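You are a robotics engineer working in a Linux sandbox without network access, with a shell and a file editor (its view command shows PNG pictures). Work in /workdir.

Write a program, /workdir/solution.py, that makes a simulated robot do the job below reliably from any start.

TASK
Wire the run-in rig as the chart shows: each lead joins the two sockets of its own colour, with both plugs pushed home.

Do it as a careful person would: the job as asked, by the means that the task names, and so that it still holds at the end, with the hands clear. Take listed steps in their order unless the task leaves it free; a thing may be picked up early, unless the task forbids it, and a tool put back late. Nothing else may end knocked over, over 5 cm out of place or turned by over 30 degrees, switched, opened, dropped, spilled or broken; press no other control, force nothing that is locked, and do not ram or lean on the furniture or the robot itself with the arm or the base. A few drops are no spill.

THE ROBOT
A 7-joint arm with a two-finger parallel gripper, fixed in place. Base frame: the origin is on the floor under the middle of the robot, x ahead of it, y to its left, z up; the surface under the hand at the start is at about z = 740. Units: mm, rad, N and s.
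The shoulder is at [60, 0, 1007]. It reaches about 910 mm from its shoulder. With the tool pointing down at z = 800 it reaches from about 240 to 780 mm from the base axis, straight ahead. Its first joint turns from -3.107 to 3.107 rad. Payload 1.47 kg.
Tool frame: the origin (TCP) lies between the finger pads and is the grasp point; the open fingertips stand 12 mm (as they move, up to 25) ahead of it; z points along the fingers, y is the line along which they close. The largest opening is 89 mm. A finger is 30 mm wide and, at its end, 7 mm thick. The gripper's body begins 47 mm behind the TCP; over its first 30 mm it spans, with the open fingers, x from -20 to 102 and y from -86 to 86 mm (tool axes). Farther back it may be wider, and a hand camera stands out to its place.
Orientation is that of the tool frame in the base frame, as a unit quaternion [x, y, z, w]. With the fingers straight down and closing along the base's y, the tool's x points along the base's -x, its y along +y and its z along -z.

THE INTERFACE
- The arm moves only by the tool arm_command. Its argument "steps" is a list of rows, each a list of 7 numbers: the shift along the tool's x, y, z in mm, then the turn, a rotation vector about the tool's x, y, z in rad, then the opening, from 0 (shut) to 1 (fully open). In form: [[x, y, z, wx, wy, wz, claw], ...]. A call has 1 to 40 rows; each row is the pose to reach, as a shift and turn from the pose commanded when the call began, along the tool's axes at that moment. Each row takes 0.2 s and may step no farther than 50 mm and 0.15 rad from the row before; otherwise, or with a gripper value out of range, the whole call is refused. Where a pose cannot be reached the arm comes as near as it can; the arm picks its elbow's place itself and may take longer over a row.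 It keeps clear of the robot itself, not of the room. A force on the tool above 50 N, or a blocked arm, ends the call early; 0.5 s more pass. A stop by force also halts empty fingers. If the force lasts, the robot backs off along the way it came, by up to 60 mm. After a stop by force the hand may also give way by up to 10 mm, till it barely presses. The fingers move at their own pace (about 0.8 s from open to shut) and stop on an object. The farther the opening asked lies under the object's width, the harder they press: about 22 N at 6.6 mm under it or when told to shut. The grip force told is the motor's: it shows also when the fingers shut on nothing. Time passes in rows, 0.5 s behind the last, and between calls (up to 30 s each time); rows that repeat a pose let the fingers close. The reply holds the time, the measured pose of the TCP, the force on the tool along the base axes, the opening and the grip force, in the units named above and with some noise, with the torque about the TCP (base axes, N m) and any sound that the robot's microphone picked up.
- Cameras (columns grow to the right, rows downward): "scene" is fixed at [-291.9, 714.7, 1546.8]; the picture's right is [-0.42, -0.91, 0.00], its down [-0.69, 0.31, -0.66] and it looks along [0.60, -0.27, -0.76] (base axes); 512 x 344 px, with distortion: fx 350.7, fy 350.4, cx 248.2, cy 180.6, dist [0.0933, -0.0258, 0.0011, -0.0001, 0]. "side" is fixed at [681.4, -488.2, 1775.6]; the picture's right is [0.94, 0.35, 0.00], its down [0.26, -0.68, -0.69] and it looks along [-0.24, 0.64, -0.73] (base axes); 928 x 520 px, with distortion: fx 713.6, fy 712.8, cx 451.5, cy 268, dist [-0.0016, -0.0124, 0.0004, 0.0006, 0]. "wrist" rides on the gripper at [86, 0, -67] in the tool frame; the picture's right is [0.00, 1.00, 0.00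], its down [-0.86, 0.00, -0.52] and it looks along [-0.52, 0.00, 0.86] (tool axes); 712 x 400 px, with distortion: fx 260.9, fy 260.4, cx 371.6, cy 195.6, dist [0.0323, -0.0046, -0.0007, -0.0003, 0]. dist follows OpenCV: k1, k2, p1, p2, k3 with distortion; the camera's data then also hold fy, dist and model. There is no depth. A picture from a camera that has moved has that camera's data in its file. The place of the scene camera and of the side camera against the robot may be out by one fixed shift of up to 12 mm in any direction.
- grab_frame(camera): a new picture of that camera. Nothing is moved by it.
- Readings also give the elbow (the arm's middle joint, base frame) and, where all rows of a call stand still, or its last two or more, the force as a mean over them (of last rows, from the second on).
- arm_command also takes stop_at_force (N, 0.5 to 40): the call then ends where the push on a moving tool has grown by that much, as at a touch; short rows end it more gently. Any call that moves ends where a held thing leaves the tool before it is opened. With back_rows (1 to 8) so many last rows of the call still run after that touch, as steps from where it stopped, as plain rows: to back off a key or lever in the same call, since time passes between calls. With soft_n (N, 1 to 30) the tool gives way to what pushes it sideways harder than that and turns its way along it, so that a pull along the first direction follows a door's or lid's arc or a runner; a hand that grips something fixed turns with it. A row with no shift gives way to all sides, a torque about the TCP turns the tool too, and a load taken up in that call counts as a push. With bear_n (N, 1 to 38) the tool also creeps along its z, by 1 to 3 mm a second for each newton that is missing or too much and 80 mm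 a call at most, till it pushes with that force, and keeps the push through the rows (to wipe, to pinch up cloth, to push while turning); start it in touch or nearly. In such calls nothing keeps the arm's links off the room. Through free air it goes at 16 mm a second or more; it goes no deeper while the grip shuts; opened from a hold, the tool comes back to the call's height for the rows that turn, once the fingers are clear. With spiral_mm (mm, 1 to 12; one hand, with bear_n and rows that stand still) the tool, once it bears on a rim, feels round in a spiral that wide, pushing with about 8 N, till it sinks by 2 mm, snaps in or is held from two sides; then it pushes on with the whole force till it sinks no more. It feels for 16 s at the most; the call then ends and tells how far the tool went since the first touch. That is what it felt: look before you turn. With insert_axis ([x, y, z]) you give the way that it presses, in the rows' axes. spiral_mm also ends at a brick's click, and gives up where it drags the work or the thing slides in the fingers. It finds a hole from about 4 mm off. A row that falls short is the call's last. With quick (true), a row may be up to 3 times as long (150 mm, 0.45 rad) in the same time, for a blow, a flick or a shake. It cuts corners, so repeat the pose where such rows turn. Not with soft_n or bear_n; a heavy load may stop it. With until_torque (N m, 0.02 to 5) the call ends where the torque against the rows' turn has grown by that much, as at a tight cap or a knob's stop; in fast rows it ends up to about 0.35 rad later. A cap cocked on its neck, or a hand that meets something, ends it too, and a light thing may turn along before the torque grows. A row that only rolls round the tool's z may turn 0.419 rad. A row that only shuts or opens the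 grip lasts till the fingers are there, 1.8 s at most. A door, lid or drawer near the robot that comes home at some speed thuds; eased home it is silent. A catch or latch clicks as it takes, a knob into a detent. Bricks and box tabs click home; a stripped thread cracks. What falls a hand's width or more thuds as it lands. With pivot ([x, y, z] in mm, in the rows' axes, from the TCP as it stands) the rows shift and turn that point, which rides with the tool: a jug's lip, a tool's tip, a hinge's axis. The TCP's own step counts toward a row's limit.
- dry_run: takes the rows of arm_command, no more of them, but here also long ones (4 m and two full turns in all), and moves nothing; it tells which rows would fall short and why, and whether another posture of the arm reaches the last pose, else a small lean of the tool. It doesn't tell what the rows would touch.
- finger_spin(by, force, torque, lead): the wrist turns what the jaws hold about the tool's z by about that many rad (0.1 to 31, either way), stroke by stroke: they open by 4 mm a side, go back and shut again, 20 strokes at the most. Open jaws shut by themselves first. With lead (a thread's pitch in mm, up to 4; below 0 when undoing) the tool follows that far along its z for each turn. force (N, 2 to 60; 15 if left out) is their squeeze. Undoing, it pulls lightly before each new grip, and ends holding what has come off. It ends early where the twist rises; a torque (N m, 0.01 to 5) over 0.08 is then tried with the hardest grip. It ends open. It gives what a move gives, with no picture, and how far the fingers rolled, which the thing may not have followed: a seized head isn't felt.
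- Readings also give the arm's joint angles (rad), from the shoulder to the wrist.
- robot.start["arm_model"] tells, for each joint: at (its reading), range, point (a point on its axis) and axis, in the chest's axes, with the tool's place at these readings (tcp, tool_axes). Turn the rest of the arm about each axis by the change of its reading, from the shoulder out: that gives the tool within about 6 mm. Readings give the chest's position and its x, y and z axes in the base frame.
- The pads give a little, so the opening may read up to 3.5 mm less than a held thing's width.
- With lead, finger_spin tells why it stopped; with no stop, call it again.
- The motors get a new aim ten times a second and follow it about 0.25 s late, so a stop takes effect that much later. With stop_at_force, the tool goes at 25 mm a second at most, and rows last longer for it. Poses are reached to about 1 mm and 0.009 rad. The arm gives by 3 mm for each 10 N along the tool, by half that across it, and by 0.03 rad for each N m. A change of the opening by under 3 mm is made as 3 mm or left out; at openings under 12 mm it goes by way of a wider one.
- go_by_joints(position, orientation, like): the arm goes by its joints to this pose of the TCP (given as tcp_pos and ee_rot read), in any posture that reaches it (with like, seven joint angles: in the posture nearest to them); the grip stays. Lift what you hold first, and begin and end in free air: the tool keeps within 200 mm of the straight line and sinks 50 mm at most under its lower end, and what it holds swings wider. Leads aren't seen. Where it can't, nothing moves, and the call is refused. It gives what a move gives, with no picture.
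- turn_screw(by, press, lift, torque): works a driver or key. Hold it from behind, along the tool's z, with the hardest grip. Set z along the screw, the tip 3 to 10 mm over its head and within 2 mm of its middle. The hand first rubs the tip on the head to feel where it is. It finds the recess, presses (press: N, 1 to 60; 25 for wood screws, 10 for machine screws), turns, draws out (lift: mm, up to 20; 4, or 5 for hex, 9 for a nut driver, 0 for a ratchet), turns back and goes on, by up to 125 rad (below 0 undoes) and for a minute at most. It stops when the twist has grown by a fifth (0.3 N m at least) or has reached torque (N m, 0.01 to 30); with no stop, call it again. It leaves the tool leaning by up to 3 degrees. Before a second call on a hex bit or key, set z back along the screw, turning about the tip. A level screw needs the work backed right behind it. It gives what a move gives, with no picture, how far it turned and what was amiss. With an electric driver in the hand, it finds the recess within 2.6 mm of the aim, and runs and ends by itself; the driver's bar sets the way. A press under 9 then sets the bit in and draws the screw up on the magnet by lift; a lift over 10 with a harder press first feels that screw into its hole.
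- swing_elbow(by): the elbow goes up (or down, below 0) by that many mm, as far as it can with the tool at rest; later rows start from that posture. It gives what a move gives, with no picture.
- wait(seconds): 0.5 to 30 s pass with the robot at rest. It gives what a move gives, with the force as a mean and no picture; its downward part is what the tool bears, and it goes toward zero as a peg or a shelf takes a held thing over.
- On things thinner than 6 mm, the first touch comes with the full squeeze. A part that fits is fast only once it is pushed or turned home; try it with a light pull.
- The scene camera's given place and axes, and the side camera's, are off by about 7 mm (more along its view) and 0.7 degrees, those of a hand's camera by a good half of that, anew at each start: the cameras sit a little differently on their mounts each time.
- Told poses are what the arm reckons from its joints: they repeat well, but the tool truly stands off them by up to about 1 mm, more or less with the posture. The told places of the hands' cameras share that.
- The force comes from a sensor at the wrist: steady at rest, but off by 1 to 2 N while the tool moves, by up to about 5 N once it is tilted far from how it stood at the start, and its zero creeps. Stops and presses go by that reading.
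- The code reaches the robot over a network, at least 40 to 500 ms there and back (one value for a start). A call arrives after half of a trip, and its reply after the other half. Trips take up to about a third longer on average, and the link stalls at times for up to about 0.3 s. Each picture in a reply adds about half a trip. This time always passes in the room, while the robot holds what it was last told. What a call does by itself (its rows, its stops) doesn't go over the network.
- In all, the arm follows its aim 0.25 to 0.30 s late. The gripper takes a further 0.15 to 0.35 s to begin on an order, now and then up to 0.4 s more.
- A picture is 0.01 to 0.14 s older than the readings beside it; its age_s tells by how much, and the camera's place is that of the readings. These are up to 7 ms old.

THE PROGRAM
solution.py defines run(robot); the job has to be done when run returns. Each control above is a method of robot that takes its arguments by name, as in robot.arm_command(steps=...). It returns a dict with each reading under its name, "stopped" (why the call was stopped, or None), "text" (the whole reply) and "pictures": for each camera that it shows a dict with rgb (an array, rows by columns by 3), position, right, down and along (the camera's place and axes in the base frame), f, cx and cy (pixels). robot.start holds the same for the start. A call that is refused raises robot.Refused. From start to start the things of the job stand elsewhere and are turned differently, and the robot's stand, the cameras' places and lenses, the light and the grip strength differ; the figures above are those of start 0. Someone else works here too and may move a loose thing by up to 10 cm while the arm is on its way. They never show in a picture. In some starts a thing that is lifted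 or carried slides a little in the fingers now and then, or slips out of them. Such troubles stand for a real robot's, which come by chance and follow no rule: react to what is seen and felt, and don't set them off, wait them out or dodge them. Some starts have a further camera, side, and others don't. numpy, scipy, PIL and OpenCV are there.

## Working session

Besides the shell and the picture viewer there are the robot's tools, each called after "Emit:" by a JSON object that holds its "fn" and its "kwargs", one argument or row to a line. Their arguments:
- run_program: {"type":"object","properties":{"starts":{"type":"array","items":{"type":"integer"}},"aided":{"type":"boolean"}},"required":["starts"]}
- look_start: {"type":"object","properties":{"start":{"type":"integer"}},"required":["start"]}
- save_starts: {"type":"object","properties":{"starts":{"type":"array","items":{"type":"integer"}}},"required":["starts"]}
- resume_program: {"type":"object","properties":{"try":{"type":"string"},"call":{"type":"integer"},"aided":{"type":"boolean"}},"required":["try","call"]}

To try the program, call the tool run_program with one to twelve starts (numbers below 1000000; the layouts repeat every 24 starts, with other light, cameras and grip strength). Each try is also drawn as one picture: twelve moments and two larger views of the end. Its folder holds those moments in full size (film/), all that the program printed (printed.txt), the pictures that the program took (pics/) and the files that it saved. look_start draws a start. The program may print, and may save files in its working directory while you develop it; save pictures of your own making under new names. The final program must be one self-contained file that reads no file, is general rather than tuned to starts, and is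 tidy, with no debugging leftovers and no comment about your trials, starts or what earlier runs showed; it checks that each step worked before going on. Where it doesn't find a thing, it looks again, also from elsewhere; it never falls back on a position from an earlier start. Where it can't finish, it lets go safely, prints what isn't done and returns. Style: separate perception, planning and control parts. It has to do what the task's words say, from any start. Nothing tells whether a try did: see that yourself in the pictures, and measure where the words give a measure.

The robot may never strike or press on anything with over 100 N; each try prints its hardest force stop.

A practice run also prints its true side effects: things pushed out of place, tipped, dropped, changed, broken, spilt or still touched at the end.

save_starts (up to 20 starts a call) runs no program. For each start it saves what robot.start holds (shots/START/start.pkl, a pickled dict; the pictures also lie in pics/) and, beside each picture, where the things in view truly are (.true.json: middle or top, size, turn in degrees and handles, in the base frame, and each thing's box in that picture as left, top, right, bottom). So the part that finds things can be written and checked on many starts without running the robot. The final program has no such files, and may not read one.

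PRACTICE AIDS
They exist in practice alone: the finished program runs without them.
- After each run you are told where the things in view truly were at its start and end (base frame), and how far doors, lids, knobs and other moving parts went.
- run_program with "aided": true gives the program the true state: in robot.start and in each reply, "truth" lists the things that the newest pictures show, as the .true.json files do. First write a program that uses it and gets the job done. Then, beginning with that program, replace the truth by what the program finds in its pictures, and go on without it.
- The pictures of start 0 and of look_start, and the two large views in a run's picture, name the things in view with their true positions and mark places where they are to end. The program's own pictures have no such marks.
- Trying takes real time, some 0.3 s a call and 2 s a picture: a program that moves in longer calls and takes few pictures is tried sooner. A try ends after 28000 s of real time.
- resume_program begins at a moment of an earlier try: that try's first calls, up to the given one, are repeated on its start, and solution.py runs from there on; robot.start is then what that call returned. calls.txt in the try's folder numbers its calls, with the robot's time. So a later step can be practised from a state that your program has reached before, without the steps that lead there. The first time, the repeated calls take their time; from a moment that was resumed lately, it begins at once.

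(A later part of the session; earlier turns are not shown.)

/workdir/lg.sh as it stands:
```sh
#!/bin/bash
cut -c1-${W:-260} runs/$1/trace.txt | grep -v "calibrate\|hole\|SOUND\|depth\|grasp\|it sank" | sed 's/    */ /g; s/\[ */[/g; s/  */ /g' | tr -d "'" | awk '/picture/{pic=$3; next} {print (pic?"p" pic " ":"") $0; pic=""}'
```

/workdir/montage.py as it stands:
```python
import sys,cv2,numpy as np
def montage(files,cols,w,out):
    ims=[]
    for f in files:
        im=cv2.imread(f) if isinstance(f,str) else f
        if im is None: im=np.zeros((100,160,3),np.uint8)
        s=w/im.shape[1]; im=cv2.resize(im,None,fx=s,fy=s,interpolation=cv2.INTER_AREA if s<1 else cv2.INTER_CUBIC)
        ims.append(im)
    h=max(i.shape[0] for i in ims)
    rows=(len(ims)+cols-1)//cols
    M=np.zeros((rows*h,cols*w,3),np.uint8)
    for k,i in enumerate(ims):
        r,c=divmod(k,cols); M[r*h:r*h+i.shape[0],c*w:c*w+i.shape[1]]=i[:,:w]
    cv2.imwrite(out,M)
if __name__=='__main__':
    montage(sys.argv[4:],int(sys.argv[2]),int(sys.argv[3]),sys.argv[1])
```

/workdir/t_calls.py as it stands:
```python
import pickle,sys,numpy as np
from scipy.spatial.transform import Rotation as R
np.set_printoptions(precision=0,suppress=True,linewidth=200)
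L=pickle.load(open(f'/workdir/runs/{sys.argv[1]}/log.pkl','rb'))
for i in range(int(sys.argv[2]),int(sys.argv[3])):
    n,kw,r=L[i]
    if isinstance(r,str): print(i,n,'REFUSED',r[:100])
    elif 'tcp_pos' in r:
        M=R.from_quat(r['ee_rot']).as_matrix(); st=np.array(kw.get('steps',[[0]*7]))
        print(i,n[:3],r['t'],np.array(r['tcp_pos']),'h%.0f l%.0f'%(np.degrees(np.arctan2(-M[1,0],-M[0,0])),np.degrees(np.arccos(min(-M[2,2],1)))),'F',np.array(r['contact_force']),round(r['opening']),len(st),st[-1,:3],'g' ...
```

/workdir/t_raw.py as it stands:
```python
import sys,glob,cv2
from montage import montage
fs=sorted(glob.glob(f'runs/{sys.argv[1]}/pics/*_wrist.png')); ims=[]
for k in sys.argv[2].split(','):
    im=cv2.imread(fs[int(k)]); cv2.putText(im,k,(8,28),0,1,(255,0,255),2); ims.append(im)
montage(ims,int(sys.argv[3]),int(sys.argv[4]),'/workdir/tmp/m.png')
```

```bash
cd /workdir; python3 t_raw.py 033_start296 36,37,41,43,44,49,51,54,57 3 600; python3 t_calls.py 033_start296 236 253 | cut -c1-150
```

```text
236 go_ 566.9 [445. 333. 955.] h55 l0 F [ 0. -0.  0.] 21 1 [0 0 0] g None J [1.1, 0.2, -0.4, 1.9, 0.1, 1.1, 2.9]  
237 arm 568.0 [444. 334. 955.] h55 l0 F [ 0. -0.  0.] 21 2 [0. 0. 0.] g None J [1.1, 0.2, -0.4, 1.9, 0.1, 1.1, 2.9]  
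238 arm 569.5 [444. 334. 838.] h55 l0 F [ 0. -0.  0.] 21 4 [  0.   0. 118.] g None J [1.1, 0.3, -0.4, 2.1, 0.2, 0.8, 2.8]  
240 arm 572.7 [449. 339. 822.] h57 l0 F [ 0. -0.  0.] 26 2 [-7. -1. 16.] g None J [1.1, 0.4, -0.4, 2.0, 0.2, 0.8, 2.7]  
241 arm 575.6 [449. 339. 772.] h57 l0 F [1. 1. 2.] 26 8 [ 0.  0. 50.] g 5 J [1.1, 0.5, -0.3, 2.0, 0.3, 0.7, 2.7]  
242 arm 576.9 [450. 340. 772.] h57 l0 F [1. 1. 2.] 19 1 [0. 0. 0.] g None J [1.1, 0.5, -0.3, 2.1, 0.3, 0.7, 2.7]  
243 arm 578.3 [449. 339. 772.] h57 l0 F [1. 1. 1.] 16 1 [0. 0. 0.] g None J [1.1, 0.5, -0.3, 2.1, 0.3, 0.6, 2.7]  
244 arm 579.6 [449. 339. 772.] h57 l0 F [1. 1. 2.] 15 1 [0. 0. 0.] g None J [1.1, 0.5, -0.3, 2.1, 0.3, 0.6, 2.7]  
245 arm 585.3 [450. 339. 772.] h57 l0 F [1. 0. 2.] 14 1 [0. 0. 0.] g None J [1.1, 0.5, -0.3, 2.0, 0.3, 0.7, 2.7]  
246 arm 591.5 [449. 339. 772.] h57 l0 F [1. 1. 2.] 14 4 [0. 0. 0.] g None J [1.1, 0.5, -0.3, 2.1, 0.3, 0.7, 2.7]  
247 arm 595.4 [447. 337. 840.] h57 l0 F [ 3.  2. -3.] 14 5 [  4.   1. -69.] g 7 J [1.1, 0.3, -0.4, 2.0, 0.2, 0.8, 2.7]  
248 arm 598.5 [490. 322. 838.] h53 l0 F [-1.  4. -2.] 14 4 [ -28. -127.   29.] g 7 J [1.0, 0.4, -0.4, 1.9, 0.2, 0.8, 2.7] stopped in row 2: the force 
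249 arm 599.4 [489. 323. 841.] h53 l0 F [-2.  5. -4.] 14 1 [ 0.  0. -3.] g 7 J [1.0, 0.4, -0.4, 1.9, 0.2, 0.8, 2.7]  
250 arm 604.3 [475. 321. 841.] h52 l1 F [ 1.  6. -4.] 14 3 [68. 39.  0.] g 7 J [1.0, 0.4, -0.4, 2.0, 0.2, 0.8, 2.7] stopped in row 2: the force on the
251 arm 605.9 [477. 332. 842.] h52 l0 F [-0.  0. -0.] 13 2 [-26.  15.   0.] g 7 J [1.0, 0.4, -0.4, 2.0, 0.2, 0.8, 2.8] stopped in row 1: the force on 
252 arm 606.6 [477. 332. 842.] h52 l0 F [ 0. -0.  0.] 3 2 [ 1. -1. 74.] g 4 J [1.0, 0.4, -0.4, 2.0, 0.2, 0.8, 2.8] stopped in row 1: the force on the 
```

View /workdir/tmp/m.png

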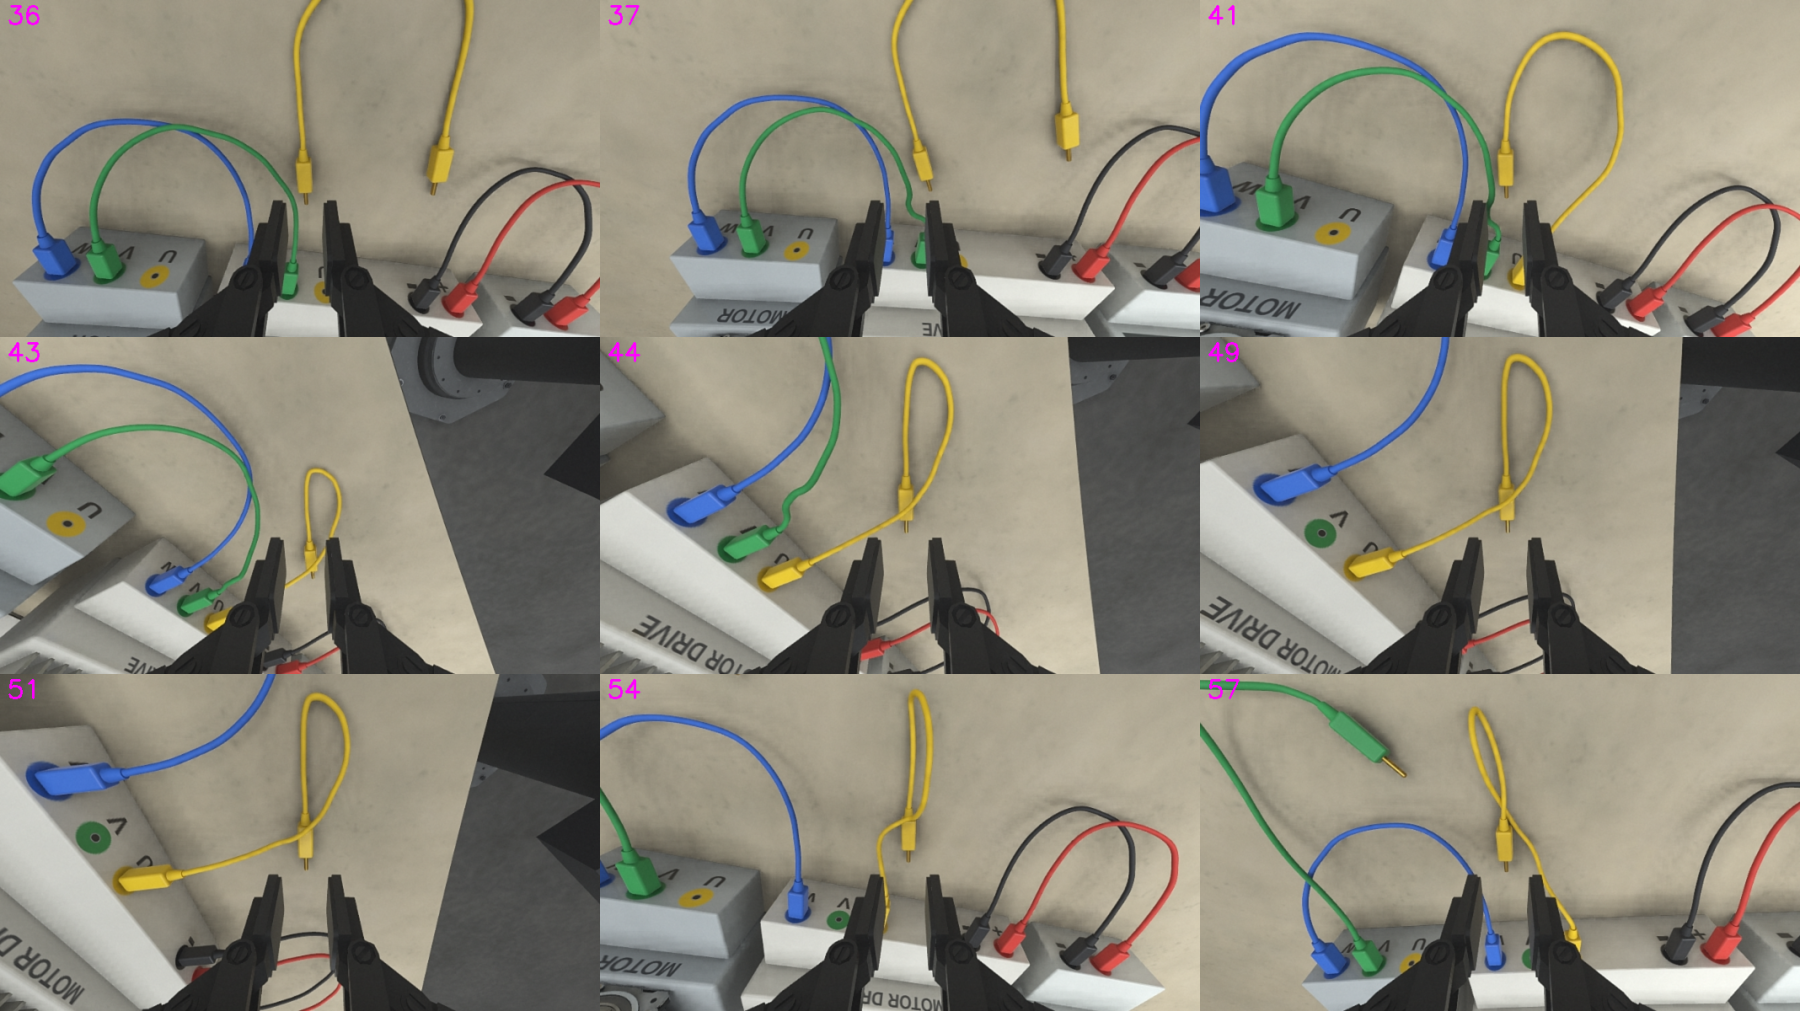

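```bash
cd /workdir; W=170 ./lg.sh 033_start300 | awk '{t=($1 ~ /^p/)?$2:$1} t>670 && t<1100' | head -70; echo; W=170 ./lg.sh 033_start297 | awk '{t=($1 ~ /^p/)?$2:$1} t>530 && t<900' | head -80
```

```text
p39  683.4 loose *yel [-85.3 -59.2 8.1] h22 0.98 ; kept 1
 683.4 gap 3 0.0
p40  694.8 loose *bla [-116.3 211.1 6.7] h10 0.91 | *yel [-85.2 -60. 6.7] h20 0.98 ; kept 0
 694.8 search black True
 694.8 MOVE (black, [-116.3 211.1 6.7] h10, 0.91, 1) []
 694.8 pick (body, set 8, 26.0, 5.3, lean 0, direct, , 4.1 4.1 4.1, [0. -3.])
p41  703.1 loose *bla [-115.7 211.5 7. ] h10 0.80 ; kept 1
 703.1 pick (body, set 8, 26.0, 5.3, lean 0, direct, , 4.1 4.1 4.1, [0. -2.9])
 709.3 STOP call 272 force [0.1, -0.9, 1.2] 26.4
p42  714.9 loose *bla [-115.4 218.9 6.8] h35 0.83 ; kept 1
 714.9 SETBACK missed a black plug
 714.9 MOVE (black, [-115.4 218.9 6.8] h35, 0.83, 1) []
 714.9 pick (body, set 8, 26.0, 5.3, lean 0, direct, , 5.5 5.5 5.8, [0.7 -3. ])
p43  726.1 loose *bla [-116.4 218.5 7.1] h35 0.69 ; kept 1
 726.1 pick (body, set 8, 26.0, 5.3, lean 0, direct, , 5.5 5.5 5.8, [0.7 -3. ])
 726.1 IN THE WAY black [-116.4 218.5 7.1] h35 0
 748.8 shut 13.3 True force 27.3
 754.9 set down [-100. 20. 6.5] h0
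p44  780.0 loose *red [-96.3 29.5 6.6] h-29 0.96 | *bla [-102.9 224.1 6.7] h41 0.95 | *yel [-85.1 -60. 6.9] h21 0.97 ; kept 0
 780.0 UNPLUGGED 0 True
 797.2 by joints [1.625, -0.061, -0.623, 2.131, -0.037, 1.063, -2.985]
p45  799.7 loose *bla [-102.8 224.5 6.6] h42 0.98 | *yel [-85.3 -60.2 6.7] h20 0.98 ; kept 1
 799.7 search black True
 799.7 MOVE (black, [-102.8 224.5 6.6] h42, 0.98, 1) [red>bla]
 799.7 pick (body, set 8, 26.0, 1.5, lean 0, direct, , 0.0 0.0 0.4, [0.9 -3. ])
 809.2 SHORT call 305
 809.2 SETBACK could not get over a plug
 809.2 MOVE (black, [-102.8 224.5 6.6] h42, 0.98, 1) [red>bla]
 809.2 pick (body, set 8, 26.0, 1.5, lean 0, direct, , 3.5 3.5 3.9, [0.9 -3. ])
 814.7 SHORT call 308
 814.7 SETBACK could not get over a plug
 814.7 MOVE (black, [-102.8 224.5 6.6] h42, 0.98, 1) [red>bla]
 814.7 pick (body, set 22, 26.0, 1.5, lean 0, direct, , 3.0 5.5 5.9, [0.9 -3. ])
p46  821.4 loose *bla [-102.5 224.8 7. ] h42 0.92 ; kept 2
 821.4 pick (body, set 22, 26.0, 1.5, lean 0, direct, , 3.0 5.5 6.9, [0. 2.8])
 837.9 by joints [1.161, 0.075, -0.017, 1.99, -0.002, 1.075, 2.772]
p47  840.8 loose *bla [-102.6 224.9 6.8] h42 0.98 ; kept 2
 840.8 pick (body, set 22, 26.0, 1.5, lean 0, direct, , 3.0 5.5 5.9, [0. 2.8])
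 855.4 shut 12.7 True force 28.0
p48  863.7 pin [-0. -0. 0.9] pitch 1.0
p49  878.0 loose *red [-99.4 35.4 7. ] h-40 0.92 ; kept 1
 878.0 gap 1 0.5
 878.0 MOVE (red, [-99.4 35.4 7. ] h-40, 0.92, 0) []
 878.0 pick (body, set 8, 26.0, 5.3, lean 0, direct, , 2.5 2.5 3.0, [-0. -2.4])
 894.0 by joints [1.021, 0.023, -0.232, 2.049, 0.002, 1.072, -2.447]
p50  897.1 loose *red [-99.7 36.4 7.2] h-41 0.98 ; kept 1
 897.1 pick (body, set 8, 26.0, 1.5, lean 0, direct, , 0.0 0.0 0.0, [-0. -2.4])
 910.5 shut 17.9 True force 28.1
p51  925.3 pin [-1.6 0. 1.2] pitch 2.7
p52  940.1 loose ; kept 1
 940.1 gap 0 -0.5
 940.1 MOVE (yellow, [-85.3 -60.2 6.7] h20, 0.98, 4) []
 940.1 pick (cord, set 123, 26.0, 0.8, lean 0, STAGE, , 0.0 7.6 8.1, [0. 1.3])
 953.8 by joints [0.606, -0.052, -0.225, 2.135, -0.017, 1.056, 1.342]
p53  956.8 loose *yel [-86.2 -59.3 6.6] h22 0.95 ; kept 0
 956.8 pick (cord, set 117, 21.0, 0.8, lean 0, STAGE, , 0.6 7.8 7.8, [0. 1.6])
 972.5 shut 3.2 True force 27.8
 972.5 set down [-140. -20. 6.5] h65
p54  986.5 loose ; kept 0
p55  996.7 loose *yel [-92. -59.3 6.5] h27 0.91 ; kept 0
 996.7 search yellow True
 996.7 MOVE (yellow, [-92. -59.3 6.5] h27, 0.91, 4) []
 996.7 pick (cord, set 125, 26.0, 0.8, lean 0, STAGE, , 1.5 9.1 9.1, [0. 1.3])
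p56 1005.3 loose *yel [-92. -58.7 6.7] h27 0.98 ; kept 0
1005.3 pick (cord, set 99, 21.0, 0.8, lean 0, STAGE, , 2.6 9.4 9.9, [0. 2.])
p57 1016.7 loose ; kept 1
1032.3 shut 3.2 True force 27.8
1032.3 set down [-180. -80. 6.5] h65
p58 1052.3 loose *yel [-174.5 -92.7 6.6] h91 0.98 ; kept 0
1052.3 MOVE (yellow, [-174.5 -92.7 6.6] h91, 0.98, 4) []

p36  537.1 loose *yel [-64. -49.1 6.6] h10 0.96 ; kept 1
 537.1 pick (cord, set 127, 26.0, 0.8, lean 0, STAGE, , 0.1 7.7 8.2, [0. 2.1])
p37  547.5 loose *yel [-63.8 -48.9 6.5] h10 0.99 ; kept 1
 547.5 pick (body, set 8, 26.0, 1.5, lean 0, direct, , 15.4 15.4 17.5, [-0. 3.])
p38  557.6 loose ; kept 2
 557.6 SETBACK a yellow plug is not where it was seen
p39  566.8 loose *yel [-63.9 -49.1 6.5] h10 0.68 ; kept 1
 566.8 search yellow True
 566.8 MOVE (yellow, [-63.9 -49.1 6.5] h10, 0.68, 4) []
 566.8 pick (cord, set 127, 26.0, 0.8, lean 0, STAGE, , 0.1 7.7 7.7, [-0. 2.1])
p40  574.2 loose *yel [-54.7 -46.4 6.5] h-154 0.64 ; kept 1
 574.2 pick None
 574.2 SETBACK no way to grip a yellow plug
 574.2 MOVE (blue, [18.4 -387.1 6.6] h-10, 0.99, 6) []
 574.2 pick (body, set 8, 26.0, 5.3, lean 0, direct, , 2.2 2.2 2.2, [-0. 2.8])
p41  585.0 loose *blu [18.6 -387.2 6.8] h-11 1.00 ; kept 1
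 585.0 pick (body, set 8, 26.0, 1.5, lean 0, direct, , 0.0 0.0 0.0, [-0. 2.8])
 596.9 shut 12.9 True force 28.1
p42  618.7 pin [0. 0. 1.] pitch 1.5
p43  631.0 loose *yel [-64.1 -48.8 7.4] h11 0.68 ; kept 0
 631.0 gap 6 -0.3
 631.0 MOVE (yellow, [-64.1 -48.8 7.4] h11, 0.68, 4) []
 631.0 pick (cord, set 50, 26.0, 0.8, lean 0, STAGE, , 13.7 19.7 19.7, [-0. 2.8])
p44  640.0 loose *yel [-63.3 -49. 6.6] h11 0.67 ; kept 0
 640.0 pick (cord, set 127, 26.0, 0.8, lean 0, STAGE, , 0.1 7.7 8.2, [-0. 2.1])
p45  651.0 loose *yel [-54.6 -46.3 6.5] h-154 0.57 ; kept 0
 651.0 pick None
 651.0 SETBACK no way to grip a yellow plug
 651.0 MOVE None []
p46  661.5 loose *yel [-64.1 -48.8 6.6] h10 0.68 ; kept 0
 661.5 search yellow True
 661.5 MOVE (yellow, [-64.1 -48.8 6.6] h10, 0.68, 4) []
 661.5 pick (cord, set 133, 26.0, 0.8, lean 0, STAGE, , 0.0 7.6 7.6, [0. 1.8])
p47  668.6 loose *yel [-65.7 -48.9 6.8] h10 0.69 ; kept 0
 668.6 pick (cord, set 127, 26.0, 0.8, lean 0, STAGE, , 0.0 7.2 7.7, [0. 2.1])
p48  671.3 loose *yel [-56.4 -46.6 6.5] h-155 0.65 ; kept 0
 671.3 pick None
 671.3 SETBACK no way to grip a yellow plug
 671.3 MOVE None []
p49  681.3 loose ; kept 1
 681.3 search yellow True
 681.3 MOVE None []
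p50  686.9 loose *yel [-63.9 -49.4 6.7] h10 0.68 ; kept 0
 686.9 search yellow True
 686.9 MOVE (yellow, [-63.9 -49.4 6.7] h10, 0.68, 4) []
 686.9 pick (cord, set 127, 26.0, 0.8, lean 0, STAGE, , 0.1 7.7 7.7, [-0. 2.1])
p51  694.5 loose ; kept 1
 710.0 shut 2.8 True force 28.3
 710.0 set down [-140. 0. 6.5] h65
p52  726.7 loose *yel [-73.3 -51.8 6.6] h33 0.69 ; kept 0
 726.7 MOVE (yellow, [-73.3 -51.8 6.6] h33, 0.69, 4) []
 726.7 pick (cord, set 119, 26.0, 0.8, lean 0, STAGE, , 2.0 9.2 9.2, [-0. 2.5])
p53  735.9 loose *yel [-72.6 -52.1 6.6] h32 0.68 ; kept 0
 735.9 pick (cord, set 119, 21.0, 0.8, lean 0, STAGE, , 1.7 9.3 9.3, [-0. 2.5])
 749.3 shut 2.1 True force 27.6
 749.3 set down [-140. -20. 6.5] h65
p54  765.6 loose ; kept 0
p55  774.1 loose *yel [-99.9 -51.1 6.5] h39 0.96 ; kept 0
 774.1 search yellow True
 774.1 MOVE (yellow, [-99.9 -51.1 6.5] h39, 0.96, 4) []
 774.1 pick (cord, set 129, 26.0, 0.8, lean 0, STAGE, , 0.0 7.6 7.6, [0. 1.9])
p56  781.9 loose ; kept 1
 794.5 shut 2.3 True force 25.3
 794.5 set down [-160. -40. 6.5] h65
p57  813.5 loose *yel [-109.7 -48.4 6.6] h53 0.77 ; kept 0
 813.5 MOVE (yellow, [-109.7 -48.4 6.6] h53, 0.77, 4) []
 813.5 pick (body, set 8, 26.0, 1.5, lean 0, direct, , 2.0 2.0 2.1, [-0. 2.2])
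p58  822.8 loose *yel [-110.3 -48.3 6.9] h55 0.98 ; kept 0
 822.8 pick (cord, set 89, 21.0, 0.8, lean 0, STAGE, , 4.9 12.1 12.6, [-0. 2.4])
p59  833.9 loose ; kept 1
 846.9 shut 2.8 True force 28.4
 846.9 set down [-180. -160. 6.5] h65
p60  865.4 loose *yel [-187.6 -152.3 6.7] h82 0.98 ; kept 0
 865.4 MOVE (yellow, [-187.6 -152.3 6.7] h82, 0.98, 4) []
 865.4 pick (body, set 8, 26.0, 1.5, lean 0, direct, , 0.0 0.0 0.1, [-0. 1.5])
p61  874.9 loose *yel [-187.8 -152.3 7.1] h83 0.98 ; kept 0
 874.9 pick (body, set 8, 26.0, 1.5, lean 0, direct, , 0.0 0.0 0.1, [-0. 1.5])
 887.8 shut 12.9 True force 27.5
```

```bash
cd /workdir; python3 t_raw.py 033_start297 36,37,38,40,44,52,55,57,58 3 600; python3 t_calls.py 033_start300 300 312 | cut -c1-260
```

```text
300 arm 798.5 [306. 376. 955.] h49 l0 F [-0. -0.  0.] 89 2 [0. 0. 0.] g None J [1.6, -0.1, -0.6, 2.1, -0.0, 1.1, -3.0]  
301 arm 799.7 [305. 374. 930.] h49 l0 F [ 0. -0.  0.] 89 2 [ 3. -0. 25.] g None J [1.6, -0.0, -0.6, 2.2, -0.0, 1.0, -3.0]  
303 arm 804.1 [305. 373. 956.] h49 l0 F [-0. -0.  0.] 89 1 [  0.   0. -25.] g 8 J [1.6, -0.1, -0.6, 2.2, -0.1, 1.1, -3.0]  
304 arm 807.9 [264. 459. 956.] h87 l0 F [-0. -0.  0.] 26 7 [-38.  87.   0.] g None J [3.1, -0.9, -1.5, 1.9, -0.9, 1.5, -2.9]  
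305 arm 809.2 [265. 459. 916.] h87 l0 F [ 0. -0.  0.] 26 4 [ -0.  -0. 118.] g None J [3.1, -0.9, -1.6, 1.9, -0.9, 1.3, -2.9]  SHORT
306 arm 812.1 [264. 459. 955.] h87 l0 F [-0. -0.  0.] 26 1 [  0.   0. -39.] g 8 J [3.1, -0.8, -1.5, 1.9, -0.9, 1.4, -2.9]  
307 arm 813.4 [264. 459. 955.] h87 l0 F [-0. -0.  0.] 26 2 [0. 1. 0.] g None J [3.0, -0.8, -1.5, 1.9, -0.9, 1.4, -2.9]  
308 arm 814.7 [265. 458. 904.] h87 l1 F [ 0. -0.  0.] 26 4 [  0.  -0. 118.] g None J [3.1, -0.9, -1.6, 2.0, -1.0, 1.3, -2.8]  SHORT
309 arm 818.4 [265. 458. 955.] h87 l1 F [ 0. -0. -0.] 26 2 [  0.   0. -51.] g 8 J [3.0, -0.9, -1.5, 1.9, -0.9, 1.4, -2.9]  
310 arm 819.7 [263. 444. 955.] h87 l1 F [-0. -0.  0.] 26 2 [13.  1.  0.] g None J [3.0, -0.9, -1.4, 1.9, -0.9, 1.4, -2.9]  
311 arm 821.4 [263. 446. 836.] h87 l0 F [-0. -0.  0.] 26 4 [ -0.  -0. 118.] g None J [3.1, -1.0, -1.7, 2.1, -1.1, 1.2, -2.8]  
```

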